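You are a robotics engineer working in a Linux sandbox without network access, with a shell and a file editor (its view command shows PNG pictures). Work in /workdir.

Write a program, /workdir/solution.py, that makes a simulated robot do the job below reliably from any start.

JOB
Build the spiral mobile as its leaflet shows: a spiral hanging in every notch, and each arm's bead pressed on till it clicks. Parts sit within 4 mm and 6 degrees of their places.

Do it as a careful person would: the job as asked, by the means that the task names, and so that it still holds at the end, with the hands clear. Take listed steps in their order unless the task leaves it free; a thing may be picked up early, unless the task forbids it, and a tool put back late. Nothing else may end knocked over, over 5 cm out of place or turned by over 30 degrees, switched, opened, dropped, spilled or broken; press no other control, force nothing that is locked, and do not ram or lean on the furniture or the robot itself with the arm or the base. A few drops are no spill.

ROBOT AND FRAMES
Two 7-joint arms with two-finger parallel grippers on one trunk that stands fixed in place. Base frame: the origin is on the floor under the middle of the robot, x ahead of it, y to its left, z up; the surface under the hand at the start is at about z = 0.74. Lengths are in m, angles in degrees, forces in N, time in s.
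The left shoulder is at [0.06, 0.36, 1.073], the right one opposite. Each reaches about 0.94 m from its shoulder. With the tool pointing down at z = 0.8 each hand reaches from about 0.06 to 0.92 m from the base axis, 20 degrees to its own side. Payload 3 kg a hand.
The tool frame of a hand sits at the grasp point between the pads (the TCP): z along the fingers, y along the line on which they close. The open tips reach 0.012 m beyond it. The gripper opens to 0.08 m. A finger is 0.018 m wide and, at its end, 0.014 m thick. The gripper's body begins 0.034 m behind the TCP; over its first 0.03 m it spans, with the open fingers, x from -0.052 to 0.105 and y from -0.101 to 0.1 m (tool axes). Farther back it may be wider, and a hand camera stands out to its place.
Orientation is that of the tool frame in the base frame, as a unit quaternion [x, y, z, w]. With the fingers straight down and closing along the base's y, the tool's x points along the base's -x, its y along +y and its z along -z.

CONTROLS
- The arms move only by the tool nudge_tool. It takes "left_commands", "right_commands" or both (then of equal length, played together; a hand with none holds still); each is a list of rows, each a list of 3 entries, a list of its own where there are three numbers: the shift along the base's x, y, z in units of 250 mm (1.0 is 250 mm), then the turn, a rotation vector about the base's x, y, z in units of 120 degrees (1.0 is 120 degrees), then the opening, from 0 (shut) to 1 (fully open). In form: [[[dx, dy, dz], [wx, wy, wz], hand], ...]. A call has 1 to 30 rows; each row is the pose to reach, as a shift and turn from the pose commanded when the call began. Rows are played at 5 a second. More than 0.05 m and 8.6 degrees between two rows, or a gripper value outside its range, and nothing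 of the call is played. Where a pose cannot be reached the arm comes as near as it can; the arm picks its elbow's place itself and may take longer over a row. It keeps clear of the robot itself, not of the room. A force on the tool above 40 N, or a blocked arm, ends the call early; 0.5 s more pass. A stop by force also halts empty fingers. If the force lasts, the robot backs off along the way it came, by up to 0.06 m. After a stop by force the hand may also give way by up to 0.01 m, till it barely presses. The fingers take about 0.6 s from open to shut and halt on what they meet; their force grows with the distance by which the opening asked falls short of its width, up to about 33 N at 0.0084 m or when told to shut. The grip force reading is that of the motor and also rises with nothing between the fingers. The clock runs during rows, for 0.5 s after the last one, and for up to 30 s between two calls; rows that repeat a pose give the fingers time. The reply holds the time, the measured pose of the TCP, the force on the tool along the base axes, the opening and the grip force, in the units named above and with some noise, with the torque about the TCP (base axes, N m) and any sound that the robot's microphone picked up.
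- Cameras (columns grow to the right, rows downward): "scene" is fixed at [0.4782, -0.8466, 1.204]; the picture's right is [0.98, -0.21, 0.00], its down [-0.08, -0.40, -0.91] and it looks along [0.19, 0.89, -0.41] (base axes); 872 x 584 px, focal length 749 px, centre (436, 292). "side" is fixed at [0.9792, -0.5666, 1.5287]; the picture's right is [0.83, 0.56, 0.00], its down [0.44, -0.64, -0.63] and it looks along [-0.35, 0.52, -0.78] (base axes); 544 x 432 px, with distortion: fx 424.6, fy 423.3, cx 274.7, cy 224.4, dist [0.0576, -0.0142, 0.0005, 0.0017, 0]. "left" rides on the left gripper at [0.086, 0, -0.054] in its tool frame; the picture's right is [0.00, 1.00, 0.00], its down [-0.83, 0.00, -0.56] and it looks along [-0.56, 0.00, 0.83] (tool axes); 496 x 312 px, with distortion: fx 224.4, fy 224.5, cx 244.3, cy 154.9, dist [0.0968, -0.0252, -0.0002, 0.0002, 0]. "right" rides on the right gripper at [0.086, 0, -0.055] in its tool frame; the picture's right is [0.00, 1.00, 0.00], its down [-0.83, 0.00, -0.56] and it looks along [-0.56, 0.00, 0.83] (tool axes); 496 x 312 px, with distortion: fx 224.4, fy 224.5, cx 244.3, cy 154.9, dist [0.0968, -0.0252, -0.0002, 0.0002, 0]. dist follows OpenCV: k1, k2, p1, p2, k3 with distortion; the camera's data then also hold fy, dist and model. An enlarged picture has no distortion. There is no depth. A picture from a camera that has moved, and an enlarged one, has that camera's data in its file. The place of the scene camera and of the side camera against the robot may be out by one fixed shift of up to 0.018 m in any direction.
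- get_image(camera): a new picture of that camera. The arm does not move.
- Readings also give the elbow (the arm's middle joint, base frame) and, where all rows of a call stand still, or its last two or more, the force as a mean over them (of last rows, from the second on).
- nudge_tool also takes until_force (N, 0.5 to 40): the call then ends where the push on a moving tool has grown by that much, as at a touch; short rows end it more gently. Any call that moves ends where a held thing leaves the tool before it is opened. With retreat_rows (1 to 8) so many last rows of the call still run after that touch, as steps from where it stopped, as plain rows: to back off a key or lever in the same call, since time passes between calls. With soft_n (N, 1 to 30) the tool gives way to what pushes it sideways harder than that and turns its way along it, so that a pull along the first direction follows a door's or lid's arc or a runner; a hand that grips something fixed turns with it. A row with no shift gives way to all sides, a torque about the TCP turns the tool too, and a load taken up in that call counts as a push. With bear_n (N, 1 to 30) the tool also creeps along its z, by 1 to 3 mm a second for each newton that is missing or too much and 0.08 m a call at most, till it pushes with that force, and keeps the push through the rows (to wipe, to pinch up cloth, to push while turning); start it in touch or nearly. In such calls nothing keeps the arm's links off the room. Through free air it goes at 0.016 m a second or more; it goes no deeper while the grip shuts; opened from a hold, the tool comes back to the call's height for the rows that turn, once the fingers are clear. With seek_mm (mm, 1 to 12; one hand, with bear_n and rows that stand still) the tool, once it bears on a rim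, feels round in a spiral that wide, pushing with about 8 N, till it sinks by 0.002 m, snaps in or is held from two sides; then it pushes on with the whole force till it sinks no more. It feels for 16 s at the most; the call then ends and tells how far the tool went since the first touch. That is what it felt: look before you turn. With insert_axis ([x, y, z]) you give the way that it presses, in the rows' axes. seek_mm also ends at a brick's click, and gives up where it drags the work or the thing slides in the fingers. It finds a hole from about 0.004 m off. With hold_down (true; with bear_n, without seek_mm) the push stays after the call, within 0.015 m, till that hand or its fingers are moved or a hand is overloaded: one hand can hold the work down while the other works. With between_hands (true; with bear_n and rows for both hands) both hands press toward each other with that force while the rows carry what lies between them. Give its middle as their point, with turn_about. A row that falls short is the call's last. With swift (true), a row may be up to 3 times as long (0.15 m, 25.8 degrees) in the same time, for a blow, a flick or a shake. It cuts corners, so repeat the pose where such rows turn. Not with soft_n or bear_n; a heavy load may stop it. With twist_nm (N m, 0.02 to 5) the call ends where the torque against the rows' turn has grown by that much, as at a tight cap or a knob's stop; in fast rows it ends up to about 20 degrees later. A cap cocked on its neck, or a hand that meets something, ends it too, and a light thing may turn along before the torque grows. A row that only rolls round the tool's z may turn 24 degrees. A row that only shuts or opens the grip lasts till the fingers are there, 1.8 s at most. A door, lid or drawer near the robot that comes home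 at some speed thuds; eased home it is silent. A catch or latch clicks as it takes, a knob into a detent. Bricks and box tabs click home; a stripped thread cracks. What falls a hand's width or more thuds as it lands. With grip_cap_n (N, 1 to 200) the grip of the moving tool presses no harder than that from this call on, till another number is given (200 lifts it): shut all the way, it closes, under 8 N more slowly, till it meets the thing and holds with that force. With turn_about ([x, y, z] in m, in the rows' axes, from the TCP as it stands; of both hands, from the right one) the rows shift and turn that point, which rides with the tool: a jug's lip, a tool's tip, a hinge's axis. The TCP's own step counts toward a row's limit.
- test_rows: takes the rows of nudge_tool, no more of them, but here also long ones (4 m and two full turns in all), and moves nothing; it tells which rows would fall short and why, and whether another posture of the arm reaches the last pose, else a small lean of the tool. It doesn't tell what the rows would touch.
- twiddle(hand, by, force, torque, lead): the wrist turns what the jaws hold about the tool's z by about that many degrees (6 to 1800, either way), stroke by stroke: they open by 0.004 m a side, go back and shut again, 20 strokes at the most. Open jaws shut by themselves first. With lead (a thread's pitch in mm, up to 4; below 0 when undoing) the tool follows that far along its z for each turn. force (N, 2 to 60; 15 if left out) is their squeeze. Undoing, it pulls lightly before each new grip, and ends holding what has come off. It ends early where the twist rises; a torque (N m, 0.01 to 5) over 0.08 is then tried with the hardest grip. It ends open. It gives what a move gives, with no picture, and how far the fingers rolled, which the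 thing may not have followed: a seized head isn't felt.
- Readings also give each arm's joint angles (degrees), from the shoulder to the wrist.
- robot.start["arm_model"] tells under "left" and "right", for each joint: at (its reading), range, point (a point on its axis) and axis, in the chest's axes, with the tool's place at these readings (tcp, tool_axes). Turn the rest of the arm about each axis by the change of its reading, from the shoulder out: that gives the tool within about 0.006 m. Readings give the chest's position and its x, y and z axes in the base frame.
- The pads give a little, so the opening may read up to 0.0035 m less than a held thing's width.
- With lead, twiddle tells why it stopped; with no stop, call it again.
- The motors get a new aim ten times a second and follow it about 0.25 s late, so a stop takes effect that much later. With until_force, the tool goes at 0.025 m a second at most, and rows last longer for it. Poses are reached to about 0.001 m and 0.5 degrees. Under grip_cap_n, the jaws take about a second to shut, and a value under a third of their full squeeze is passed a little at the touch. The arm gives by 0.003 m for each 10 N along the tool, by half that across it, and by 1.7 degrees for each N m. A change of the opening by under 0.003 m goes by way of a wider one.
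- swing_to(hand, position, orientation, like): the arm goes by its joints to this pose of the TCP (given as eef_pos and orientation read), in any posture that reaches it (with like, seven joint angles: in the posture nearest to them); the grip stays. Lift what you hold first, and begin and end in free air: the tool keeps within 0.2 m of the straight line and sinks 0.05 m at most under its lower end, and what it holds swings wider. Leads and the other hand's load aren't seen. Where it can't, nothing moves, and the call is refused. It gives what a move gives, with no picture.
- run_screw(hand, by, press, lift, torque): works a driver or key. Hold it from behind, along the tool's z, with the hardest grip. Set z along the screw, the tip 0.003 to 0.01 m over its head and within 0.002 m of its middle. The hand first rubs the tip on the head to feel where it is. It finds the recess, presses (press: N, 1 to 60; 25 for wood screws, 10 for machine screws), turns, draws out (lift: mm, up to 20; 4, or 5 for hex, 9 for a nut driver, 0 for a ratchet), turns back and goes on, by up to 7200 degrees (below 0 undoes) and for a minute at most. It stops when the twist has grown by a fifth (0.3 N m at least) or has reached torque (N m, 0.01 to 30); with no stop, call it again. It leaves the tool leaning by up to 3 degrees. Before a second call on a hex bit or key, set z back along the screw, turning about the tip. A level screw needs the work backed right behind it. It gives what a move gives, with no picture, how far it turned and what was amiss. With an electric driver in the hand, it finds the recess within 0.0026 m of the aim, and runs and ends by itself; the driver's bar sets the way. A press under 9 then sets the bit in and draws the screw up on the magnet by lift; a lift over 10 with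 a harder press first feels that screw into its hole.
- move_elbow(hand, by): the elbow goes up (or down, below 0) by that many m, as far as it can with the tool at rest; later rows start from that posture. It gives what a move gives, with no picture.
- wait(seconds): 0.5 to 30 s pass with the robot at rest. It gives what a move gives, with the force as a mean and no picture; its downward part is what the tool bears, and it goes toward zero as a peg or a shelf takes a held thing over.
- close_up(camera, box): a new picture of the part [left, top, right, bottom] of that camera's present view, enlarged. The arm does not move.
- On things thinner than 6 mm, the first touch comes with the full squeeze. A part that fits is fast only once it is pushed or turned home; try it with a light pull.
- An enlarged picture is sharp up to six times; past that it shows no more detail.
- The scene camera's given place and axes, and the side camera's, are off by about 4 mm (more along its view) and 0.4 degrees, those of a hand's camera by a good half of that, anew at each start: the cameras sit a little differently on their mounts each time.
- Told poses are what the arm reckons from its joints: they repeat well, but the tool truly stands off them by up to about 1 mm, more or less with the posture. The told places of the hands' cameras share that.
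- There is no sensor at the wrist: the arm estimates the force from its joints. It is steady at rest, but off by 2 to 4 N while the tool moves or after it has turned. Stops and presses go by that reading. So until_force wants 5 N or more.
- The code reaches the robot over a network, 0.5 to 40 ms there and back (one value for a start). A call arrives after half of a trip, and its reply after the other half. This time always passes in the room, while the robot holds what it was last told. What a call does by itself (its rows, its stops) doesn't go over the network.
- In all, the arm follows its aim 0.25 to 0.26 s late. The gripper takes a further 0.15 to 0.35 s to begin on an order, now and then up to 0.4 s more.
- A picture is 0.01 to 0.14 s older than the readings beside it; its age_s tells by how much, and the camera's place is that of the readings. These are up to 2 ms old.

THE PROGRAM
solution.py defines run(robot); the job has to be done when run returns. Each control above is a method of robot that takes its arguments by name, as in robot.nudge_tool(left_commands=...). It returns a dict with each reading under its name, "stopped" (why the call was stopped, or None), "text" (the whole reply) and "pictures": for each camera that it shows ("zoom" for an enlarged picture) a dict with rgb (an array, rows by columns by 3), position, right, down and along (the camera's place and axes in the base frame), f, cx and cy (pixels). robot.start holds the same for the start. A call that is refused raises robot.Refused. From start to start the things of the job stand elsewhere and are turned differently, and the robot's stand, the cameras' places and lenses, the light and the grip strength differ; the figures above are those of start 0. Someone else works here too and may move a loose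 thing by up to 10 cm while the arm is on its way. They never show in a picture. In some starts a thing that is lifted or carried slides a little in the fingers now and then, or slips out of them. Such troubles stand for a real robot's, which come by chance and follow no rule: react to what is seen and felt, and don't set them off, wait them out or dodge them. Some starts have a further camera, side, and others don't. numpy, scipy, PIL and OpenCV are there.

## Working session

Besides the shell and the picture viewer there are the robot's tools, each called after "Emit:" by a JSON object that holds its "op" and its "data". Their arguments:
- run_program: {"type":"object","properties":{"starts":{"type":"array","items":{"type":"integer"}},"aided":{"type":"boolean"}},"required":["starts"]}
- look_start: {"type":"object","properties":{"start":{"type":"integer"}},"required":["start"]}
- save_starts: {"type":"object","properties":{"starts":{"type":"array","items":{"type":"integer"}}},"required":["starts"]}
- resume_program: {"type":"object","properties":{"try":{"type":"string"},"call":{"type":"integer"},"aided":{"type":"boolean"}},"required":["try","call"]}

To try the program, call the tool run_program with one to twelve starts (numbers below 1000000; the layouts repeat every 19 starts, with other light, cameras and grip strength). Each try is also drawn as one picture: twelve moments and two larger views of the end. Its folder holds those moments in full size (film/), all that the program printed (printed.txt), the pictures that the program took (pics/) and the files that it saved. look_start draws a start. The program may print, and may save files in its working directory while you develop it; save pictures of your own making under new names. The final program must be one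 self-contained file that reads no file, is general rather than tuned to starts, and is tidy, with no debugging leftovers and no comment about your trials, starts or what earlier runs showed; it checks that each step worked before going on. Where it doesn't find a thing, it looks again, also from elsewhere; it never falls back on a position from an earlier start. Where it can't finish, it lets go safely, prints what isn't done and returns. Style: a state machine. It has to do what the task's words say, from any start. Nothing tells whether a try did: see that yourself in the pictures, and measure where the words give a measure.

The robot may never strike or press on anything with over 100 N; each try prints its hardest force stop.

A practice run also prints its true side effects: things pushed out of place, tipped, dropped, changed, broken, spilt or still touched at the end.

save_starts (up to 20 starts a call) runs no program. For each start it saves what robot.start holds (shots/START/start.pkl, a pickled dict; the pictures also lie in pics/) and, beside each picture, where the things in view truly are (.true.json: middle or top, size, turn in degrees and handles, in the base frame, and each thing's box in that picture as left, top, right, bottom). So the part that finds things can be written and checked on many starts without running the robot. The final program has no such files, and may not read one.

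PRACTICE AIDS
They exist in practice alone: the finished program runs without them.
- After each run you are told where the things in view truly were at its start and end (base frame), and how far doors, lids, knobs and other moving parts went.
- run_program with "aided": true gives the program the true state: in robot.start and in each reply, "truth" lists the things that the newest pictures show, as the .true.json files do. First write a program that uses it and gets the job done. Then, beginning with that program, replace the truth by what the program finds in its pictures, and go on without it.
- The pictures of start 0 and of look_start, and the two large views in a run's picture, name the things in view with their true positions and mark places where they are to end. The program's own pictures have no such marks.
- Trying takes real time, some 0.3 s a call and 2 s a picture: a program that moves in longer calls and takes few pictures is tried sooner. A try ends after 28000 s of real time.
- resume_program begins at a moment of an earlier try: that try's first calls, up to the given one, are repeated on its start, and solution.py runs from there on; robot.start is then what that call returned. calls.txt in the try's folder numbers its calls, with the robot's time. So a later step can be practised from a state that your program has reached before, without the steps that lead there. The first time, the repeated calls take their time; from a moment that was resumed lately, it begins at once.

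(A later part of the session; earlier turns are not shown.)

```bash
cd /workdir && cat src/f_hand.py src/g_world.py
```

```text
# ---------------------------------------------------------------- the hands

OPEN, FREE = 0.08, 0.04
STILL = (np.zeros(3), np.zeros(3))
GRIPPED = {"post": (0.014, 0.021), "hub": (0.052, 0.060), "arm": (0.004, 0.0095), "spiral": (0.018, 0.032),
           "bead": (0.015, 0.0215)}


class Trouble(Exception):
    """Something went wrong that a fresh try may mend."""


class Refusal(Trouble):
    """The robot declined a call, and nothing moved."""


class Slip(Trouble):
    """The held part has left the fingers."""


class Detour(Exception):
    """Something else had to be done first, and the step starts anew."""


class Link:
    """The robot with its latest readings, and a count of the clicks that it has heard."""

    def __init__(self, robot):
        self.robot, self.reading, self.clicks = robot, robot.start, 0

    def call(self, control, **arguments):
        try:
            reply = getattr(self.robot, control)(**arguments)
        except self.robot.Refused as refusal:
            raise Refusal(f"{control} was refused: {refusal}")
        if "left_eef_pos" in reply:
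            self.reading = reply
        self.clicks += any(line.startswith("heard") and "snap" in line for line in reply["text"].splitlines())
        return reply


class Hand:
    """One arm with its gripper and camera. What it holds is a Thing whose pose is in the tool's frame."""

    def __init__(self, link, name, last_seen):
        start, self.last_seen = link.reading, last_seen
        self.link, self.name, self.lens = link, name, start["pictures"][name]
        self.chain = Chain(start["arm_model"][name], Pose(start["chest position"], np.array(start["chest axes"]).T))
        self.camera = self.pose.inverse() * camera_of(self.lens)
        self.mount, self.white, self.random = Pose(), np.ones(3), np.random.default_rng(0)
        self.aim, self.held, self.taken_from, self.resting = OPEN, None, None, np.zeros((0, 4))
        self.commanded = self.pose.p

    def read(self, what):
        return np.array(self.link.reading[f"{self.name}_{what}"], float)

    @property
    def pose(self):
        return Pose(self.read("eef_pos"), Rotation.from_quat(self.read("orientation")).as_matrix())

    @property
    def load(self):
        """The held part as it stands in the room."""
        return self.held.at(self.pose * self.held.pose)

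    def body(self):
        return np.vstack([self.chain.body(self.read("joint angles"), self.read("opening")), body_of([self.load] if self.held else [])])

    def look(self, points=None, margin=0.006, mask_fingers=True):
        """A picture from the hand's camera, enlarged around these points."""
        lens, size = self.lens, np.array(self.lens["rgb"].shape[1::-1], float)
        middle, share = size / 2, 1.0
        if points is not None:
            local = (self.pose * self.camera).inverse()(np.atleast_2d(points))
            local = (local[:, None] + margin * corners((-1, 1), (-1, 1), (0,))).reshape(-1, 3)
            rays = np.c_[np.clip(local[:, :2] / np.maximum(local[:, 2:], 0.01), -1.2, 1.2), np.ones(len(local))]
            matrix = np.array([[lens["f"], 0, lens["cx"]], [0, lens.get("fy", lens["f"]), lens["cy"]], [0, 0, 1]])
            pixels = cv2.projectPoints(rays, np.zeros(3), np.zeros(3), matrix, np.array(lens.get("dist", np.zeros(5)), float))[0]
            pixels = np.clip(pixels[:, 0], 0, size)
            share = np.clip(np.max(np.ptp(pixels, axis=0) / size), 1 / 6, 1)
            middle = np.clip((pixels.min(0) + pixels.max(0)) / 2, share * size / 2, size - share * size / 2)
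        box = np.clip(np.r_[middle - share * size / 2, middle + share * size / 2], 0, np.r_[size, size])
        picture = self.link.call("close_up", camera=self.name, box=box.tolist())["pictures"]["zoom"]
        # Moves go by the hand's readings, so the view takes its place from them; the picture gives finer axes.
        tool = Pose(self.pose.p, camera_of(picture).R @ self.camera.R.T)
        return View(picture, tool * self.camera * self.mount, self.white, tool, self.read("opening") if mask_fingers else None)

    def calibrate(self):
        """Finds how the camera truly sits, from the finger pads in its picture. Tells whether it could."""
        self.mount = Pose()
        views = [self.look(self.pose([0.004, side * 0.045, -0.003]), 0.018, False) for side in (1, -1)]
        x, support = fit(pad_outline, [0.0025] * 3 + [0.2] * 3, views)
        if support > 0.7:
            self.mount = Pose().stepped(x)
        return support > 0.7

    def checked(self, reply, commanded):
        """The reply of a move, unless the held part has left the fingers.

        Rows count from the commanded place, about which the reached one scatters; so that place is tracked.
        """
        lag = commanded - self.pose.p
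        self.commanded = self.pose.p + lag * (0.7 if norm(lag) < 0.002 and not reply["stopped"] else 0)
        if self.held and self.read("opening") < GRIPPED[self.held.kind][0]:
            lost = self.load
            self.grip(GRIPPED[lost.kind][1] + 0.014)
            raise Slip(f"the {lost.name} slipped out of the {self.name} hand")
        return reply

    def play(self, steps, **options):
        rows = [[(np.asarray(shift) / 0.25).tolist(), (np.asarray(spin) / 120).tolist(), self.aim / OPEN]
                for shift, spin in steps]
        reply = self.link.call("nudge_tool", **{f"{self.name}_commands": rows}, **options)
        return self.checked(reply, self.commanded + steps[-1][0])

    def step(self, shift, spin=np.zeros(3), pace=0.025, touch=None):
        """Moves on smoothly by a shift and a turn, or till it feels a touch of that force. Gives the last reply."""
        rows = max(norm(shift) / pace, norm(spin) / 4, 2)
        calls = int(np.ceil(rows / 29))
        time = np.linspace(0, 1, int(np.ceil(rows / calls)) + 1)[1:]
        steps = [(shift * share, spin * share) for share in time ** 2 * (3 - 2 * time) / calls]
        for _ in range(calls):
            reply = self.play(steps, **({"until_force": touch} if touch else {}))
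            if reply["stopped"]:
                if not touch:
                    raise Trouble(f"the {self.name} hand was stopped on its way")
                break
        return reply

    def go(self, goal, pace=0.025, touch=None):
        """Goes straight to a pose. Tells whether a touch ended the way before."""
        for _ in range(3):
            shift, spin = goal.p - self.commanded, turn_of(goal.R @ self.pose.R.T)
            if norm(shift) < 0.0006 and norm(spin) < 0.6:
                break
            if self.step(shift, spin, pace, touch)["stopped"]:
                return True
        if norm(goal.p - self.pose.p) > 0.004:
            raise Trouble(f"the {self.name} hand fell short of its aim")
        return False

    def grip(self, opening, force=200):
        if self.held:
            self.last_seen[self.held.name] = self.load.middle
        if opening != self.aim or not opening:
            self.aim, self.held = opening, None
            self.play([STILL] * (1 if opening else 3), grip_cap_n=force)

    def press(self, goal):
        """Makes for a place that lies beyond what the work allows, and then eases off till it barely presses."""
        aim, shift = goal, goal - self.commanded
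        for _ in range(4):
            if self.step(shift, pace=0.0015, touch=30)["stopped"]:
                break
            shift = self.pose.p - aim
            if norm(shift) < 0.0012:
                break
            aim = self.pose.p

    def stroke(self, tool, shift):
        """Sets the shut fingertips on what lies just under this pose, and draws them along."""
        self.grip(0, 10)
        self.go(tool.shifted(Z * 0.005))
        try:
            self.step(-Z * 0.014, pace=0.001, touch=5)
            self.step(-Z * 0.0022)
            self.step(shift, pace=0.003)
        finally:
            self.step(Z * 0.006, pace=0.001)
            self.step(Z * 0.08)

    def lay_over(self, tool):
        """Lays down a long part whose far end has swung low and touches: by an arc about that end, in a loose grip."""
        end = max((body_of([self.held.at(tool * self.held.pose)])[:, :3] - tool.p) * [1, 1, 0], key=norm)
        height = self.pose.p[2] - tool.p[2]
        length = max(norm(end) + 0.012, height)
        angles = np.linspace(np.degrees(np.arcsin(height / length)), 0, 25)
        arc = circle(tool.p + unit(end) * length, -unit(end), Z, length, angles)[0]
        self.step(Z * 0.012)
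        self.go(Pose(arc[0] + Z * 0.012, tool.R))
        self.go(Pose(arc[0], tool.R), pace=0.003)
        self.play([STILL] * 3, grip_cap_n=3)
        self.play([(place - self.commanded, np.zeros(3)) for place in arc], until_force=15)
        self.play([STILL], grip_cap_n=20)

    def seek(self, direction, force, width):
        """Feels round for a hole that the held part just missed."""
        return self.play([STILL] * 5, bear_n=force, seek_mm=width, insert_axis=direction.tolist())

    def wiggle(self, axis, width):
        """Circles ever wider about a level axis, and comes back."""
        path = circle(np.zeros(3), Z, np.cross(Z, axis), np.linspace(0.4, 1, 25)[:, None] * width, np.arange(25) * 40)[0]
        self.play([(shift, np.zeros(3)) for shift in [*path, np.zeros(3)]])

    def clearance(self, q, obstacles):
        tool, links = self.chain.links(q)
        front = np.vstack([balls(tool.p, 0.013), body_of([self.held.at(tool * self.held.pose)] if self.held else [])])
        return min(hand_gap(tool, max(self.aim, self.read("opening")), obstacles), links_gap(links, obstacles),
                   gap_between(front, obstacles), np.min(front[:, 2] - front[:, 3]) - TABLE)

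    def free_air(self, q, obstacles, level=0.0):
        """The lowest posture straight above this one, and the level, that is well clear of all; or else the clearest."""
        start, first = self.chain.forward(q)[0], self.clearance(q, obstacles)
        best, best_gap = q, first
        for height in np.arange(0.02, 0.27, 0.02):
            low = start.p[2] + height < level + 0.01
            q = self.chain.solve(start.shifted(Z * height), q) if best_gap < FREE or low else None
            gap = -1 if q is None else self.clearance(q, obstacles)
            if gap < min(0.001, first - 0.003):
                break
            if gap > best_gap + 0.002 or (low and gap > FREE):
                best, best_gap = q, gap
        return best

    def detours(self, start, target):
        """Chains of postures from start to target: straight, then raised or swung out, then at random."""
        yield [start, target]
        outward = SIDE[self.name] * self.chain.axes[0, 2]
        for lift, aside in ((10, 0), (20, 0), (10, 15), (32, 0), (22, 25), (0, 25), (35, 40)):
            for stops in ((0.5,), (0.12, 0.88)):
                detour = np.array([aside * outward, -lift, 0, 0, 0, 0, 0])
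                yield [start, *(start + (target - start) * stop + detour for stop in stops), target]
        for spread in np.linspace(8, 30, 150):
            stops = np.sort(self.random.random(self.random.integers(1, 3)))
            yield [start, *(start + (target - start) * stop + self.random.normal(0, spread, 7) for stop in stops), target]

    def carrying_ways(self, start, target, hazard):
        """Chains of postures that keep a load low and over bare table, the best first."""
        a, b = (self.chain.forward(q)[0].p for q in (start, target))
        time = np.linspace(0, 1, 13)[:, None]
        bows = corners(np.linspace(-0.12, 0.12, 7), np.linspace(-0.12, 0.12, 5), (0, 0.05, 0.1))
        paths = [a + (b - a) * time + 4 * time * (1 - time) * bow for bow in bows]
        paths.sort(key=lambda path: hazard(path[1:]) @ np.linalg.norm(np.diff(path, axis=0), axis=1))
        for path, early in product(paths[:60], (1.0, 2.0, 0.5)):
            route = [start]
            for place, share in zip(path[1:-1], time[1:-1, 0] ** early):
                q = start + (target - start) * share
                q = self.chain.solve(Pose(place, self.chain.forward(q)[0].R), q)
                if q is None or np.max(np.abs(q - route[-1])) > 45:
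                    break
                route.append(q)
            else:
                yield route + [target]

    def routes(self, target, obstacles, hazard):
        """Those ways to a posture that keep well clear of the obstacles, and after them the narrower ones."""
        start, narrow = self.read("joint angles"), []
        ends = [(self.chain.forward(q)[0].p, self.clearance(q, obstacles)) for q in (start, target)]
        needed = min([0.012] + [end_gap - 0.002 for _, end_gap in ends])
        for route in chained(self.carrying_ways(start, target, hazard) if self.held else (), self.detours(start, target)):
            if any(self.chain.margin(q) < 6 for q in route[1:-1]):
                continue
            slack = 1.0
            for q in np.vstack([np.linspace(a, b, 2 + int(np.max(np.abs(b - a) * [3, 3, 2, 3, 1.5, 1.5, 1]) / 7))
                                for a, b in zip(route, route[1:])]):
                gap, place = self.clearance(q, obstacles), self.chain.forward(q)[0].p
                wanted = min([0.8 * FREE] + [end_gap - 0.006 + 0.2 * norm(place - end) for end, end_gap in ends])
                slack = min(slack, gap - wanted)
                if gap < min(needed, wanted):
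                    break
            else:
                if slack >= 0:
                    yield route
                else:
                    narrow.append((slack, route))
        yield from (route for _, route in sorted(narrow, key=lambda found: -found[0]))

    def swing_to(self, q):
        tool = self.chain.forward(q)[0]
        reply = self.link.call("swing_to", hand=self.name, position=tool.p.tolist(), like=q.tolist(),
                               orientation=Rotation.from_matrix(tool.R).as_quat().tolist())
        if self.checked(reply, tool.p)["stopped"]:
            raise Trouble(f"the {self.name} hand was stopped on its way")

    def swing(self, route):
        for a, b in zip(route, route[1:]):
            for q in np.linspace(a, b, 2 + int(np.max(np.abs(b - a) / [50, 40, 60, 50, 70, 60, 130])))[1:]:
                self.swing_to(q)

    def glide(self, route):
        """Follows a route slowly, by rows, and sets the elbow right where the robot has chosen another."""
        fine = np.vstack([np.linspace(a, b, 2 + int(np.max(np.abs(b - a))))[1:] for a, b in zip(route, route[1:])])
        stops, last = [], self.pose
        for q, tool in zip(fine, (self.chain.forward(q)[0] for q in fine)):
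            if norm(tool.p - last.p) > 0.016 or norm(turn_of(tool.R @ last.R.T)) > 4.5:
                stops.append(q)
                last = tool
        for piece in np.array_split(stops + [fine[-1]], 1 + len(stops) // 12):
            tools = [self.chain.forward(q)[0] for q in piece]
            if self.play([(tool.p - self.commanded, turn_of(tool.R @ self.pose.R.T)) for tool in tools])["stopped"]:
                raise Trouble(f"the {self.name} hand was stopped on its way")
            if np.max(np.abs(self.read("joint angles") - piece[-1])) > 8:
                self.swing_to(piece[-1])

    def cross_to(self, target, obstacles, hazard):
        """Takes the first clear route that the robot accepts."""
        for refused in range(8):
            routes = list(islice(self.routes(target, obstacles, hazard), refused + 1))
            if routes:
                with suppress(Refusal):
                    return self.glide(routes[-1]) if self.held else self.swing(routes[-1])
            if len(routes) <= refused:
                break
        raise Trouble(f"the {self.name} hand finds no clear way")

    def travel(self, goal, posture, obstacles, hazard):
        """Goes up into free air, over to the goal in the given posture, and down to it."""
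        here, above = self.read("joint angles"), self.free_air(posture, obstacles)
        level = self.chain.forward(above)[0].p[2] if self.held else 0
        rise = self.chain.forward(self.free_air(here, obstacles, level))[0].p[2] - self.chain.forward(here)[0].p[2]
        if rise > 0.01:
            self.step(Z * rise, pace=0.015)
        self.cross_to(above, obstacles, hazard)
        self.go(goal.shifted(Z * (self.pose.p[2] - goal.p[2]) * (above is not posture)))
        if above is not posture and self.go(goal, touch=12):
            raise Trouble(f"the {self.name} hand met something on its way down")


# ---------------------------------------------------------------- what lies where

PARTS = {"post": 1, "hub": 1, "arm": 4, "orange spiral": 4,
         **{f"{colour} {kind}": 1 for colour in COLOURS for kind in ("spiral", "bead")}}
TRUNK = balls(corners((-0.11,), (0,), np.arange(0.75, 1.6, 0.06)), 0.06)
SPINES = {"post": np.linspace(-Z * 0.08, Z * 0.08, 12), "hub": around(np.zeros(3), 0.015, 8),
          "arm": np.linspace(X * 0.012, X * 0.118, 16), "spiral": np.linspace(-X * 0.04, -X * 0.12, 12),
          "bead": around(np.zeros(3), 0.004, 6)}


class World:
    """The loose parts, the leaflet, the bare table and the mobile, as last seen."""

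    def __init__(self):
        self.things, self.feet, self.leaflet, self.mobile, self.floor = [], [], None, None, Floor()
        self.last_seen = {}

    def named(self, name):
        return [thing for thing in self.things if thing.name == name]

    def like(self, thing):
        """The known parts that are this very one."""
        return [old for old in self.named(thing.name) if norm(old.middle - thing.middle) < (
            0.008 if min(old.merit, thing.merit) >= SURE and thing.kind == "arm" else 0.02)]

    def forget(self, thing):
        self.things = [old for old in self.things if old not in self.like(thing)]
        self.last_seen[thing.name] = thing.middle

    def foot(self):
        """The pose of the foot that most pictures agree on, if one was seen."""
        def votes(foot):
            return foot.merit + sum(norm(other.pose.p - foot.pose.p) < 0.01 for other in self.feet) - 2 * abs(foot.pose.p[1])
        return max(self.feet, key=votes).pose if self.feet else None

    def standing(self, mobile=None):
        """The balls of the mobile, widened by its play, and of the leaflet."""
        mobile = mobile or self.mobile
        body = body_of(mobile.parts() if mobile else [])
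        body[:, 3] += np.clip((body[:, 2] - TABLE - FOOT_H) * 0.04, 0, 0.006)
        return np.vstack([body, body_of([self.leaflet] if self.leaflet else [])])

    def obstacles(self, but=None, mobile=None):
        things = [thing for thing in self.things if not but or thing not in self.like(but)]
        return np.vstack([body_of(things), self.standing(mobile), TRUNK])

    def room(self, thing, shift):
        """The distance from a lying part, if shifted so, to all other things and the table's edge."""
        there = body_of([thing]) + np.r_[shift, 0]
        return min(gap_between(there, self.obstacles(thing)), np.min(self.floor.room(there) - there[:, 3]) + 0.006)

    def can_slide(self, thing, shift):
        least = min(self.room(thing, 0 * shift) - 0.001, 0.004)
        return all(self.room(thing, shift * share) > least for share in np.linspace(0.15, 1, 6))

    def hazard(self, points):
        """How bad it would be to drop something at these points."""
        plan = body_of(self.things + self.mobile.parts()) * [1, 1, 0, 1]
        room = np.minimum(self.floor.room(points), np.min(distance.cdist(points * [1, 1, 0], plan[:, :3]) - plan[:, 3], 1))
        near_edge = np.clip(1 - self.floor.inland(points) / 0.08, 0, 1)
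        return 1 + 6 * (points[:, 2] - TABLE) + 3 * np.clip(1 - room / 0.05, 0, 1) + 15 * near_edge ** 2

    def in_sight(self, point, eye, screens):
        if self.leaflet and behind_leaflet(self.leaflet, point, eye):
            return False
        return not screened(point, eye, screens)[0]

    def resting_point(self, point, eye):
        """The point, drawn toward the eye till it is out of the foot and before the leaflet."""
        for far in np.arange(0, 0.1, 0.005):
            at = point + unit(eye - point) * far
            in_foot = norm((at - self.mobile.foot.p)[:2]) < FOOT_R - 0.005 and at[2] < TABLE + FOOT_H + 0.007
            if not in_foot and not (self.leaflet and behind_leaflet(self.leaflet, at, eye)):
                return at
        return point

    def unexplained(self, points):
        """Which points lie over the table and in no known part."""
        plan, free = body_of(self.things), self.floor.inland(points) > 0.002
        free[free] = np.all(distance.cdist(points[free, :2], plan[:, :2]) > plan[:, 3] + 0.003, 1)
        return free

    def take_in(self, view, mapping=False):
        """Brings the list of things up to date with a picture. Gives those that it shows."""
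        classes, eye, screens = Classes(view), view.pose.p, view.screens
        if mapping:
            self.floor.add(classes)
            self.feet += [foot for foot in find_feet(classes) if self.in_sight(foot.pose.p, eye, screens)]
        for leaflet in find_leaflets(classes):
            if self.leaflet is None or leaflet.merit > self.leaflet.merit:
                self.leaflet = leaflet
        if self.mobile and self.mobile.post:
            screens = np.vstack([screens, body_of(self.mobile.parts()[1:]) + [0, 0, 0, 0.004]])
        for thing in list(self.things):
            spine = thing.pose(SPINES[thing.kind])
            if (view.shows(spine).all() and norm(thing.middle - eye) < 0.5 and not screened(spine, eye, screens).any()
                    and classes.share(classes.grey, spine) > 0.8):
                self.forget(thing)
        seen = [thing for finder in FINDERS for thing in finder(classes)
                if 0.36 < thing.middle[0] < 1.0 and abs(thing.middle[1]) < 0.62 and self.in_sight(thing.middle, eye, screens)]
        for thing in seen:
            same = self.like(thing)
            thing.merit *= min(1.0, 0.35 / norm(thing.middle - eye))
            if all(thing.merit > 0.8 * old.merit for old in same):
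                self.things = [old for old in self.things if old not in same] + [thing]
        if self.leaflet and mapping:
            self.things = [thing for thing in self.things if not behind_leaflet(self.leaflet, thing.middle, eye)]
        return seen

    def spots(self, thing, place):
        """Free places to lay a part, clear of the way from the foot to the given place; the nearest first."""
        others = body_of([other for other in self.things if other not in self.like(thing)])
        found, height = [], TABLE + RODS[thing.kind][2]
        for spin in {"bead": (0,), "hub": (0, 30, -30)}.get(thing.kind, range(-150, 181, 30)):
            lying = thing.at(Pose((0, 0, 0), turn(Z * spin) @ thing.pose.R))
            body = body_of([lying]) - np.r_[lying.middle, 0]
            middles = corners(np.arange(0.44, 0.8, 0.02), np.arange(-0.46, 0.47, 0.02), (height,))
            for middle in middles[self.floor.room(middles) > 0.03]:
                there = body + np.r_[middle, 0]
                if np.min(self.floor.room(there) - there[:, 3]) > 0.018 and gap_between(there, others) > 0.022:
                    spot = lying.at(lying.pose.shifted(middle - lying.middle))
                    if not in_the_way(spot, self.mobile.foot.p, place, 0.012):
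                        found.append((norm(middle - thing.middle) + abs(spin) / 600, spot))
        return [spot for _, spot in sorted(found, key=lambda spot: spot[0])]
```

```bash
cd /workdir && sed -n 1,290p src/h_work.py
```

```text
# ---------------------------------------------------------------- skills that the steps share

# Where a hand looks over the table from: x, y to its own side, z, and the tool's lean.
REST = (0.46, 0.47, 1.10, 0, -10)
OUTLOOKS = [(0.50, 0.33, 1.10, 0, -10), (0.68, 0.30, 1.06, 0, -5), (0.66, 0.04, 1.07, 0, 0), (0.50, 0.04, 1.09, 0, -10),
            (0.48, 0.20, 1.04, 0, -25), (0.74, 0.22, 1.04, 0, -12), (0.62, 0.46, 1.04, 0, -15), (0.72, 0.42, 1.03, 0, 0),
            (0.66, 0.14, 1.08, -70, -5), (0.56, -0.06, 1.08, 0, -15), (0.44, 0.42, 1.06, 0, -25)]
# How far (m, degrees) a part may be off where it was seen: lying, in its own axes; held, in the tool's axes.
LYING_PLAY = {"post": ((0, 0.002, 0.002), (1.5, 0, 0)), "hub": ((0.002, 0.002, 0), (0, 0, 3)),
              "arm": ((0.002, 0.0015, 0), (0, 0, 1)), "spiral": ((0.002, 0.002, 0.0005), (6, 3, 0)),
              "bead": ((0.002, 0.002, 0), 0)}
HELD_PLAY = {"post": ((0.005, 0.0007, 0.005), (1, 4, 1)), "hub": ((0.003, 0.0007, 0.003), (1, 4, 1)),
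             "arm": ((0.003, 0.0005, 0.0015), (0, 4, 1.5)), "spiral": ((0.003, 0.001, 0.002), (10, 5, 3)),
             "bead": ((0.0004, 0.0005, 0.002), 0)}
SLID_PLAY = ((0.007, 0.0007, 0.007), (4, 10, 4)), ((0.0007, 0.0007, 0.006), 0)
SQUEEZE = {"spiral": (20,), "bead": (6, 200)}
HUB_GRIP = 0.026


def anyhow(held):
    return True


def as_held(thing, tool):
    """A lying part in the frame of the tool that takes it: a post foot first, a bead turned like the tool."""
    pose = tool.inverse() * (flat(thing.pose.p, tool.yaw) if thing.kind == "bead" and lies_well(thing) else thing.pose)
    if thing.kind == "post":
        axis = unit(pose.R[:, 2] * [1, 0, 1]) * (-1 if pose.R[2, 2] > 0 else 1)
        pose = Pose(pose.p, np.c_[np.cross(Y, axis), Y, axis])
    return thing.at(pose.shifted(-Y * pose.p[1]))


def on_table(thing):
    body = body_of([thing])
    return np.min(body[:, 2] - body[:, 3]) < TABLE + 0.004 and (thing.kind == "hub" or thing.middle[2] < TABLE + 0.02)


def sits_firmly(held):
    """Whether a held part still has its bulk between the pads."""
    body = body_of([held])
    return held.kind in ("hub", "spiral") or np.min(np.linalg.norm(body[:, :3] - Z * 0.003, axis=1)) < 0.0075


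class Workshop:
    def __init__(self, robot):
        link, self.world = Link(robot), World()
        self.left, self.right = self.hands = [Hand(link, name, self.world.last_seen) for name in HANDS]
        self.place, self.blocked, self.at_hub, self.shaken = None, [], False, False
        self.searches, self.doubts = Counter(), 0

    @property
    def mobile(self):
        return self.world.mobile

    @property
    def site(self):
        """Where the mobile stands, or is to stand."""
        return self.mobile.foot.p if self.mobile.post else self.place

    def other(self, hand):
        return self.left if hand is self.right else self.right

    def travel(self, hand, goal, posture=None):
        if hand is self.right:
            self.release_hub()
        posture = hand.chain.posture(goal) if posture is None else posture
        if posture is None:
            raise Trouble(f"the {hand.name} hand doesn't reach there")
        hand.travel(goal, posture, np.vstack([self.world.obstacles(), self.other(hand).body()]), self.world.hazard)

    def visit(self, hand, outlook):
        x, y, z, azimuth, tilt = outlook
        goal = Pose([x, y * SIDE[hand.name], z], lean(azimuth * SIDE[hand.name], tilt))
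        if norm(goal.p - hand.pose.p) > 0.01:
            self.travel(hand, goal)

    def park(self, hand):
        """Takes a hand out of the other's way. One that holds something stays over the table if it can."""
        if hand.held and self.mobile.post:
            places = corners(np.arange(0.46, 0.72, 0.04), SIDE[hand.name] * np.arange(0.1, 0.46, 0.04), (TABLE + 0.2,))
            places = places[self.world.floor.inland(places) > 0.06]
            for place in [hand.pose.p, *sorted(places, key=lambda place: norm(place - hand.pose.p))]:
                goal = Pose(place, hand.pose.R)
                q = hand.chain.solve(goal, hand.read("joint angles"))
                if q is None or np.min((hand.chain.body(q, OPEN)[:, 1] - self.site[1]) * SIDE[hand.name]) < 0.2:
                    continue
                if norm(place - hand.pose.p) < 0.001:
                    return
                if hand.clearance(q, self.world.obstacles()) > 0.02:
                    return self.travel(hand, goal, q)
        self.visit(hand, REST)
        hand.resting = hand.body()

    @contextmanager
    def leaving(self, hand, way_out, opening=None):
        """However the work in a tight place ends, the hand backs out, with its fingers open if they are empty."""
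        try:
            yield
        finally:
            if opening and not hand.held:
                hand.grip(opening)
            hand.go(way_out, pace=0.012)

    def look(self, hand, points=None, margin=0.006):
        """A view that knows what the other hand and a held part cover."""
        view = hand.look(points, margin)
        view.screens = np.vstack([self.other(hand).body(), body_of([hand.load] if hand.held else []) + [0, 0, 0, 0.001]])
        return view

    def observe(self, hand, mapping=False):
        return self.world.take_in(self.look(hand), mapping)

    def stand_for(self, hand, eye, point):
        """A pose and posture of the hand with its camera at the eye and the point well in its picture, or None."""
        bearing, obstacles = azimuth_of(point - hand.chain.shoulder), self.world.obstacles()
        leans = [lean(bearing + aside, tilt, ahead) for aside in (0, 30, -30, 60, -60, 90, -90)
                 for tilt, ahead in ((-8, False), (-22, False), (4, True), (18, True), (34, True), (50, True))]
        for R in [R for R in leans if R @ hand.camera.R @ unit([0, -0.14, 1]) @ unit(point - eye) > 0.955][:5]:
            goal = Pose(eye - R @ hand.camera.p, R)
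            q = hand.chain.posture(goal) if hand_gap(goal, OPEN, obstacles) > 0.02 else None
            if q is not None and hand.clearance(q, obstacles) > 0.02:
                return goal, q
        return None

    def vantages(self, hand, point, screens):
        """Up to three stands from which the hand sees a point from different sides, the first as nearly above as can be."""
        rays = [Z] + [unit(Z + heading(azimuth) * slope) for slope in (0.3, 0.65, 1.0) for azimuth in range(0, 360, 45)]
        stands, taken = [], []
        while rays and len(stands) < 3:
            ray = min(rays, key=lambda ray: sum(ray @ old for old in taken) + (ray[2] < 0.8) if taken else -ray[2])
            eyes = [point + ray * far for far in (0.25, 0.36) if self.world.in_sight(point, point + ray * far, screens)]
            stand = next(filter(None, (self.stand_for(hand, eye, point) for eye in eyes)), None)
            rays = [other for other in rays if other @ ray < (0.95 if stand else 0.999)]
            if stand:
                stands.append(stand)
                taken.append(ray)
        return stands

    def leads(self, hand, part):
        """The places at which the hand's camera now shows something like the part, and where none is known."""
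        view = self.look(hand)
        standing = self.world.standing()
        view.screens = np.vstack([view.screens, standing[standing[:, 2] > TABLE + FOOT_H + 0.015]])
        return [self.world.resting_point(middle, view.pose.p)
                for score, middle, _ in find_rods([view], part, self.world.unexplained) if score > 0.4]

    def examine(self, part, point):
        """Looks at a place from several sides, and takes in the parts of this sort that lie there. Gives further leads."""
        reach, body = RODS[part.kind][0] + 0.045, body_of(self.mobile.parts()) + [0, 0, 0, 0.003]
        screens = body[body[:, 2] > point[2] + 0.005]
        views, leads = [], []
        for hand in sorted(self.hands, key=lambda hand: norm(point - hand.chain.shoulder)):
            for stand in [] if hand.held or len(views) > 1 else self.vantages(hand, point, screens):
                self.park(self.other(hand))
                hand.grip(OPEN)
                self.travel(hand, *stand)
                leads = leads or self.leads(hand, part)
                views.append(self.look(hand, point, reach))
                views[-1].screens = np.vstack([views[-1].screens, screens])
        if len(views) > 1:
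            for thing in find_fallen(views, part, lambda points: np.linalg.norm((points - point)[:, :2], axis=1) < reach):
                if thing.kind == "bead" and 40 < askew("bead", thing.pose.R[2]) < 55:
                    # So slight a tip is hard to tell, and every third time the bead is tried as it lies.
                    self.doubts += 1
                    thing = thing if self.doubts % 3 else thing.at(Pose(thing.pose.p))
                self.world.forget(thing)
                self.world.things.append(thing)
        return leads

    def missing(self, name):
        known = self.world.things + self.mobile.parts() + [hand.held for hand in self.hands if hand.held]
        return sum(thing.name == name for thing in known) < PARTS[name]

    def search(self, name):
        """Looks for a missing part where it was last, and then wherever an outlook shows something like it.

        Places where other things stood from the start come last.
        """
        *colour, kind = name.split()
        part, outlooks, tried = Thing(kind, Pose(), *colour), list(product(OUTLOOKS, self.hands)), []
        last = self.world.last_seen.get(name)
        leads = [] if last is None else self.examine(
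            part, self.world.resting_point(np.r_[last[:2], TABLE + RODS[kind][2]], last + Z))
        while self.missing(name) and (leads or outlooks) and len(tried) < 10:
            leads = [lead for lead in leads if all(norm(lead - old) > 0.03 for old in tried)]
            due = [lead for lead in leads if self.world.floor.room(lead)[0] > 0 or len(outlooks) < len(OUTLOOKS)]
            if due:
                tried.append(due[0])
                leads += self.examine(part, due[0])
            elif outlooks:
                outlook, hand = outlooks.pop(0)
                if not hand.held:
                    self.park(self.other(hand))
                    hand.grip(OPEN)
                    self.visit(hand, outlook)
                    leads += self.leads(hand, part)
        self.searches[name] = self.searches[name] + 1 if self.missing(name) and not self.world.named(name) else 0

    def find(self, name):
        """The loose parts of that name. If none is known it is looked for, also with the mobile turned aside."""
        for aside in (0, 45) if self.mobile.arms else (0,):
            if not self.world.named(name) and self.searches[name] < 3:
                if aside:
                    self.turn_to(self.mobile.hub.yaw + aside)
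                self.search(name)
        if not self.world.named(name):
            raise Trouble(f"no {name} is to be seen")
        return self.world.named(name)

    def grasp_for(self, hand, thing, for_use, accept=anyhow, mobile=None):
        obstacles = np.vstack([self.world.obstacles(thing, mobile), self.other(hand).resting + [0, 0, 0, FREE]])

        def fresh(tool):
            return all(norm(tool.p - old.p) > 0.004 or norm(turn_of(tool.R @ old.R.T)) > 4 for old in self.blocked)
        return best_grasp(hand.chain, thing, for_use, obstacles, lambda tool: fresh(tool) and accept(as_held(thing, tool)))

    def close_in(self, hand, thing, for_use, accept):
        """Hovers over a part, following it if it has been moved. Gives the part as measured there, and its grasp."""
        for _ in range(4):
            grasp = self.grasp_for(hand, thing, for_use, accept)
            if grasp is None:
                raise Trouble(f"the {thing.name} can't be taken as it lies")
            self.travel(hand, backed(grasp.tool, HOVER), grasp.posture)
            seen = [other for other in self.observe(hand) if other.name == thing.name and thing.merit < SURE]
            nearest = min(seen, key=lambda other: norm(other.middle - thing.middle), default=None)
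            moved = nearest is None or norm(nearest.middle - thing.middle) > 0.015
            guess = thing if moved else nearest
            pose, support = guess.fitted(*LYING_PLAY[thing.kind], [self.look(hand, extent(guess))])
            self.world.forget(guess)
            if support > (0.3 if thing.merit >= SURE else 0.45 if not moved else 0.8 if nearest else 0.6):
                thing = guess.at(pose if lies_well(guess) == lies_well(guess.at(pose)) else guess.pose)
                self.world.things.append(thing)
                tool, _ = min(grasps(thing, for_use), key=lambda way: norm(way[0].p - grasp.tool.p) * 1000
                              + norm(turn_of(way[0].R @ grasp.tool.R.T)))
                final = check_grasp(hand.chain, tool, (grasp.opening,), self.world.obstacles(thing), 0.0005, hand.read("joint angles"))
                if final and norm(turn_of(tool.R @ grasp.tool.R.T)) < 15:
                    return thing, final
            elif moved and nearest:
                thing = min(self.world.named(thing.name), key=lambda other: norm(other.middle - nearest.middle))
            else:
                break
        raise Trouble(f"the {thing.name} isn't where it was seen")

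    def take(self, hand, thing, for_use, accept=anyhow):
        self.park(self.other(hand))
        hand.grip(OPEN)
        thing, grasp = self.close_in(hand, thing, for_use, accept)
        hand.grip(grasp.opening)
        hand.go(backed(grasp.tool, 0.06))
        with self.leaving(hand, backed(grasp.tool, 0.05), grasp.opening):
            self.world.forget(thing)
            if hand.go(grasp.tool, touch=10):
                if hand.pose.p[2] > grasp.tool.p[2] + (0.003 if for_use else 0.007):
                    self.blocked = self.blocked[-8:] + [grasp.tool]
                    raise Trouble(f"the fingers met something above the {thing.name}")
                hand.step(Z * 0.001)
            held = as_held(thing, hand.pose)
            for force in SQUEEZE.get(thing.kind, (200,)):
                hand.grip(0, force)
            least, most = GRIPPED[thing.kind]
            if not least < hand.read("opening") < most:
                self.blocked = self.blocked[-8:] + [grasp.tool]
                raise Trouble(f"the fingers missed the {thing.name}")
            hand.held, hand.taken_from = held, thing.at(hand.pose * held.pose)

    def inspect(self, hand):
        """Measures how the held part sits in the fingers; one that has slid too far is put back, to be taken anew."""
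        load = hand.load
        view = hand.look(extent(load), 0.012)
        pose, support = load.fitted(*HELD_PLAY[load.kind], [view], hand.pose)
        if support < 0.7:
            slid, slid_support = load.fitted(*SLID_PLAY[load.kind == "bead"], [view], hand.pose)
            if slid_support > support + 0.1:
                pose, support = slid, slid_support
        if support > 0.45:
            hand.held = load.at(hand.pose.inverse() * pose)
        if support <= 0.45 or not sits_firmly(hand.held):
            self.put_back(hand)
            raise Trouble(f"the {load.name} didn't sit right in the fingers")

    def user_of(self, thing):
        return self.left if thing.kind in ("spiral", "bead") else self.right

    def usable(self, thing, accept=anyhow):
        """Whether the hand that builds a part in will be able to take it where it lies, when its turn comes."""
        hand = self.user_of(thing)
        if norm((thing.middle - hand.chain.shoulder)[:2]) > 0.8:
            return False
        thing = thing if lies_well(thing) else thing.at(flat(thing.pose.p, thing.pose.yaw))
        grasp = self.grasp_for(hand, thing, True, accept, self.mobile.when_due(thing.kind, self.site, 0))
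```

```bash
cd /workdir && sed -n 291,549p src/h_work.py
```

```text
        return bool(grasp) and grasp.gap > 0.006

    def movable(self, thing, accept=anyhow):
        """Whether the mobile will let any hand at a part, when its turn comes."""
        for yaw, hand in product((0, 45), self.hands):
            obstacles = self.world.standing(self.mobile.when_due(thing.kind, self.site, yaw))
            grasp = best_grasp(hand.chain, thing, False, obstacles)
            if grasp and grasp.gap > 0.006:
                return True
        return False

    def way_to_lay(self, hand, held, lying, suits, accept=anyhow, first=()):
        """The nearest free spot to where a part lay that suits and where the hand can lay it, with the hand's grasp."""
        others = np.vstack([self.world.obstacles(lying), self.other(hand).resting + [0, 0, 0, FREE]])
        if not lies_well(lying):
            lying = lying.at(Pose(lying.pose.p, righting(lying, lying.pose.R @ held.pose.R.T)[0] @ lying.pose.R))
        tried = []
        for spot in [*first, *self.world.spots(lying, self.site)]:
            if any(norm(spot.pose.p - old.pose.p) + norm(spot.middle - old.middle) < 0.05 + len(tried) / 2000 for old in tried):
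                continue
            tried.append(spot)
            for spin in (0, 45, -45, 90, -90, 135, -135, 180) if held.kind in ("bead", "hub") else (0,):
                spun = spot.at(Pose(spot.pose.p, turn(Z * spin) @ spot.pose.R))
                tool = spun.pose * held.pose.inverse()
                tool.p[2] = max(tool.p[2], lowest(tool.R))
                grasp = check_grasp(hand.chain, tool, (GRIPPED[held.kind][1] + 0.014,), others,
                                    0.002 if spot in first else 0.006)
                if grasp:
                    if suits(spun, accept):
                        return spun, grasp
                    break
        return None

    def lay_down(self, hand, way):
        """Lays the held part down. It counts as missing till it has been looked at."""
        if way is None:
            raise Trouble(f"there is no room to lay the {hand.held.name} down")
        spot, grasp = way
        self.park(self.other(hand))
        self.travel(hand, backed(grasp.tool, HOVER), grasp.posture)
        with self.leaving(hand, backed(grasp.tool, HOVER)):
            if hand.go(grasp.tool, touch=7) and hand.pose.p[2] > grasp.tool.p[2] + 0.016:
                hand.lay_over(grasp.tool)
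            if hand.pose.p[2] > grasp.tool.p[2] + 0.035:
                raise Trouble(f"something lies where the {spot.name} was to go")
            hand.grip(grasp.opening)

    def put_back(self, hand):
        lying = hand.taken_from
        self.lay_down(hand, self.way_to_lay(hand, hand.held, lying, self.movable, first=[lying] if lying.merit < SURE else []))

    def best_take(self, hands, things, for_use, accept, yaws):
        """The hand and the part with most room, at the first of the hub's yaws (None: as it is) that leaves enough."""
        best, best_gap = None, -1
        for yaw, hand, thing in product(yaws, hands, things):
            yaw = None if yaw is None or abs(wrap(yaw - self.mobile.hub.yaw)) < 8 else yaw
            grasp = self.grasp_for(hand, thing, for_use, accept, None if yaw is None else self.mobile.turned(yaw))
            if grasp and grasp.gap > best_gap + 0.002:
                best, best_gap = (hand, thing, yaw, grasp), grasp.gap
            if best_gap > 0.005:
                break
        return best

    def yaws_aside(self):
        asides = () if not self.mobile.arms else (45, -22, 22) if len(self.mobile.arms) == 4 else (45, -45, 90, -90, 180)
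        return [None] + [self.mobile.hub.yaw + aside for aside in asides]

    def relay(self, thing, accept=anyhow):
        """Lays a part to where it can be built in from, or else merely out of the way. Tells whether there was a way."""
        hands = sorted(self.hands, key=lambda hand: norm(thing.middle - hand.chain.shoulder))
        for suits, hand in product((self.usable, self.movable), hands):
            way = not hand.held and self.best_take([hand], [thing], False, anyhow, self.yaws_aside())
            if way and (suits == self.usable or thing.merit >= SURE or not self.mobile.post):
                _, _, yaw, grasp = way
                held = as_held(thing, grasp.tool)
                if self.way_to_lay(hand, held, thing.at(grasp.tool * held.pose), suits, accept):
                    if yaw is not None:
                        self.turn_to(yaw)
                    self.take(hand, thing, False)
                    way = self.way_to_lay(hand, hand.held, hand.taken_from, suits, accept)
                    if way is None:
                        self.put_back(hand)
                    else:
                        self.lay_down(hand, way)
                        if thing.merit < SURE:
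                            self.world.things.append(way[0])
                    return True
        return False

    def stroke(self, thing, points, shift, azimuths, follows):
        """Sets shut fingertips on one of these points of a part and draws them along; the part follows by that share.

        Tells whether a hand could.
        """
        hands = sorted((hand for hand in self.hands if not hand.held), key=lambda hand: norm(thing.middle - hand.chain.shoulder))
        for yaw in self.yaws_aside():
            obstacles = self.world.obstacles(thing, None if yaw is None else self.mobile.turned(yaw))
            for hand, tilt, point, azimuth, ahead in product(hands, (0, 20), points, azimuths, (True, False)):
                R = lean(azimuth, tilt, ahead)
                tool = Pose(point + Z * (lowest(R) - TABLE), R)
                start = check_grasp(hand.chain, tool, (0,), obstacles, 0.004)
                if start and all(check_grasp(hand.chain, tool.shifted(shift * share), (0,), obstacles, 0.004, start.posture)
                                 for share in (1, 0.5)):
                    if yaw is not None:
                        self.turn_to(yaw)
                    self.park(self.other(hand))
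                    self.travel(hand, backed(tool, HOVER), start.posture)
                    self.world.forget(thing)
                    self.world.last_seen[thing.name] = thing.middle + shift * follows
                    hand.stroke(tool, shift)
                    return True
        return False

    def roll(self, thing):
        """Rolls a spiral toward where its ring lies level and it has more room. Tells whether there was a way."""
        if thing.kind != "spiral" or not on_table(thing):
            return False
        angles = [angle for angle in np.array([-180, 0, 180]) - roll_of(thing) if 12 < abs(angle) < 195]
        shifts = [heading(thing.pose.yaw - 90) * np.radians(angle) * COIL_R for angle in angles]
        for shift in sorted(shifts, key=lambda shift: norm(shift) / 10 - min(self.world.room(thing, shift), 0.02)):
            if self.world.can_slide(thing, shift):
                shift = unit(shift) * (min(norm(shift), 0.022) + 0.002)
                points = thing.pose(np.outer((0.08, 0.06, 0.105), -X)) + Z * COIL_R - shift / 2
                if self.stroke(thing, points, 2 * shift, thing.pose.yaw + np.array([0, 180]), 0.5):
                    return True
        return False

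    def drag(self, thing):
        """Draws a part over the table, a round one lengthwise, to where it has more room. Tells whether there was a way."""
        if thing.kind == "bead" or not on_table(thing):
            return False
        body, axis = body_of([thing]), thing.pose.R[:, 2 if thing.kind == "post" else 0]
        ways = [axis, -axis] if thing.kind in ("arm", "spiral") else [heading(azimuth) for azimuth in range(0, 360, 30)]
        middle = np.r_[thing.pose(-X * 0.08)[:2] if thing.kind == "spiral" else thing.middle[:2], np.max(body[:, 2] + body[:, 3])]

        def ease(shift):
            from_post, *reaches = distance.cdist([(middle + shift)[:2]], [self.mobile.foot.p[:2]] + [
                hand.chain.shoulder[:2] for hand in self.hands])[0]
            return min(self.world.room(thing, shift), 0.05) + min(from_post, 0.2) - norm(shift) / 10 - 2 * max(min(reaches), 0.7)

        shifts = [unit(way * [1, 1, 0]) * far for way in ways for far in (0.04, 0.07, 0.1)]
        shifts = [shift for shift in shifts if ease(shift) > ease(0 * shift) + 0.008 and self.world.can_slide(thing, shift)]
        for shift in sorted(shifts, key=ease, reverse=True)[:6]:
            points = middle + np.outer((0,) if thing.kind == "hub" else (0.03, 0, -0.03), axis * [1, 1, 0] * np.sign(axis @ shift))
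            if self.stroke(thing, points, shift, range(0, 360, 30), 1.0):
                return True
        return False

    def free(self, thing, accept):
        """Makes a part easier to take: rolls it, lays or drags it elsewhere, or takes away what lies against it."""
        body = body_of([thing])
        neighbours = [other for other in self.world.things if other is not thing and gap_between(body_of([other]), body) < 0.02]
        return (not lies_well(thing) and self.roll(thing) or self.relay(thing, accept) or self.drag(thing) or self.roll(thing)
                or any(self.relay(other) for other in neighbours))

    def fetch(self, hand, name, yaws=(), accept=anyhow):
        """Has the hand hold a part of that name, with the hub at the first of these yaws that leaves room to take it."""
        if hand.held and hand.held.name != name:
            self.put_back(hand)
        if hand.held:
            return
        things = sorted(self.find(name), key=lambda thing: norm(thing.middle - self.mobile.foot.p) + (thing.merit < 0.4))
        fallen = [thing for thing in things if thing.merit >= SURE and not lies_well(thing)]
        if not any(self.free(thing, accept) for thing in sorted(fallen, key=lambda thing: -thing.middle[2])):
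            way = self.best_take([hand], things, True, accept, [*yaws[:1], None, *yaws[1:]])
            if way:
                _, thing, yaw, _ = way
                if yaw is not None:
                    self.turn_to(yaw)
                return self.take(hand, thing, True, accept)
            if not any(self.free(thing, accept) for thing in things if thing not in fallen):
                raise Trouble(f"the {name} can't be got at")
        raise Detour

    def fit_hub(self, views, shift, angle):
        mobile = self.mobile
        empty = [k for k in range(4) if k not in mobile.arms]
        hidden = body_of([part for part in mobile.parts() if part.kind in ("arm", "spiral", "bead")])
        hub, support = fit_pose(lambda eye: hub_outline(eye, empty), mobile.hub, shift, angle, views, hidden)
        return hub if support > (0.4 if len(views) == 1 else 0.3) else None

    def view_hub(self, hand):
        """Measures the hub from where the hand is, and looks for it if it has been moved."""
        mobile = self.mobile
        for _ in range(2):
            hub = self.fit_hub([self.look(hand, mobile.hub(SIGNS * HUB / 2), 0.016)], (0.005, 0.005, 0.0004), (2, 2, 4))
            if hub:
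                if norm((hub.p - mobile.foot.p)[:2]) > 0.012:
                    mobile.foot = flat([*hub.p[:2], mobile.foot.p[2]])
                return mobile.settle(hub)
            for hub in find_hubs(Classes(self.look(hand)), mobile.seat_of_hub().p[2]):
                if norm(hub.pose.p - mobile.hub.p) < 0.15:
                    mobile.foot = flat([*hub.pose.p[:2], mobile.foot.p[2]])
                    mobile.settle(flat(hub.pose.p, mobile.hub.yaw + wrap(hub.pose.yaw - mobile.hub.yaw, 90)))
        raise Trouble("the hub isn't where it was seen")

    def grip_hub(self, spin=0.0, quarters=range(4)):
        """The right hand grips the hub from above, so that it can then turn by spin, and stands the post upright."""
        hand, mobile = self.right, self.mobile
        self.park(self.left)
        hand.grip(OPEN)

        def grip_pose(quarter, further=0.0):
            return Pose(mobile.hub(Z * HUB_GRIP), lean(mobile.hub.yaw + 90 * quarter + further))

        ways = []
        for quarter in quarters:
            path = [grip_pose(quarter, further) for further in np.linspace(0, spin * 1.1, 4)]
            q = hand.chain.posture(path[0].shifted(Z * 0.08), *path)
            if q is not None:
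                ways.append((abs(q[6] - spin / 2 + 45), quarter, q))
        if not ways:
            raise Trouble("the hub is out of reach")
        _, quarter, q = min(ways, key=lambda way: way[0])
        self.travel(hand, grip_pose(quarter).shifted(Z * 0.08), q)
        self.view_hub(hand)
        hand.grip(0.07)
        hand.go(grip_pose(quarter).shifted(Z * 0.025))
        self.at_hub = True
        touched = hand.go(grip_pose(quarter), touch=8)
        if not touched:
            hand.grip(0)
        if touched or not GRIPPED["hub"][0] < hand.read("opening") < GRIPPED["hub"][1]:
            self.release_hub()
            raise Trouble("the fingers missed the hub")
        if norm((mobile.foot.p - hand.pose.p)[:2]) > 0.001:
            hand.step((mobile.foot.p - hand.pose.p) * [1, 1, 0], pace=0.002)
        mobile.settle(mobile.turned(mobile.hub.yaw).hub)
        self.shaken = False

    def release_hub(self):
        if self.at_hub:
            self.right.grip(0.068)
            self.right.step(Z * 0.08, pace=0.012)
            self.at_hub = False
            self.right.grip(OPEN)

    def turn_to(self, yaw, tolerance=8.0):
        """Turns the whole mobile till the hub has this yaw, leaving the play of the post in its middle.

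        After a trouble, which may have moved the mobile, the hub is measured and set upright in any case.
        """
        hand, mobile = self.right, self.mobile
        for _ in range(4):
            wanted = wrap(yaw - mobile.hub.yaw)
            if abs(wanted) < tolerance and not self.shaken:
                return
            self.grip_hub(wanted if abs(wanted) < 110 else wanted / 2)
            start, spin = hand.pose.yaw, wrap(yaw - mobile.hub.yaw) if abs(wanted) < 110 else wanted / 2
            try:
                hand.step(np.zeros(3), Z * (spin + 6 * np.sign(spin)))
                hand.step(np.zeros(3), Z * wrap(start + spin - hand.pose.yaw))
            finally:
                mobile.settle(mobile.turned(mobile.hub.yaw + wrap(hand.pose.yaw - start)).hub)
                self.release_hub()
            self.view_hub(hand)
        raise Trouble("the mobile doesn't turn")
```

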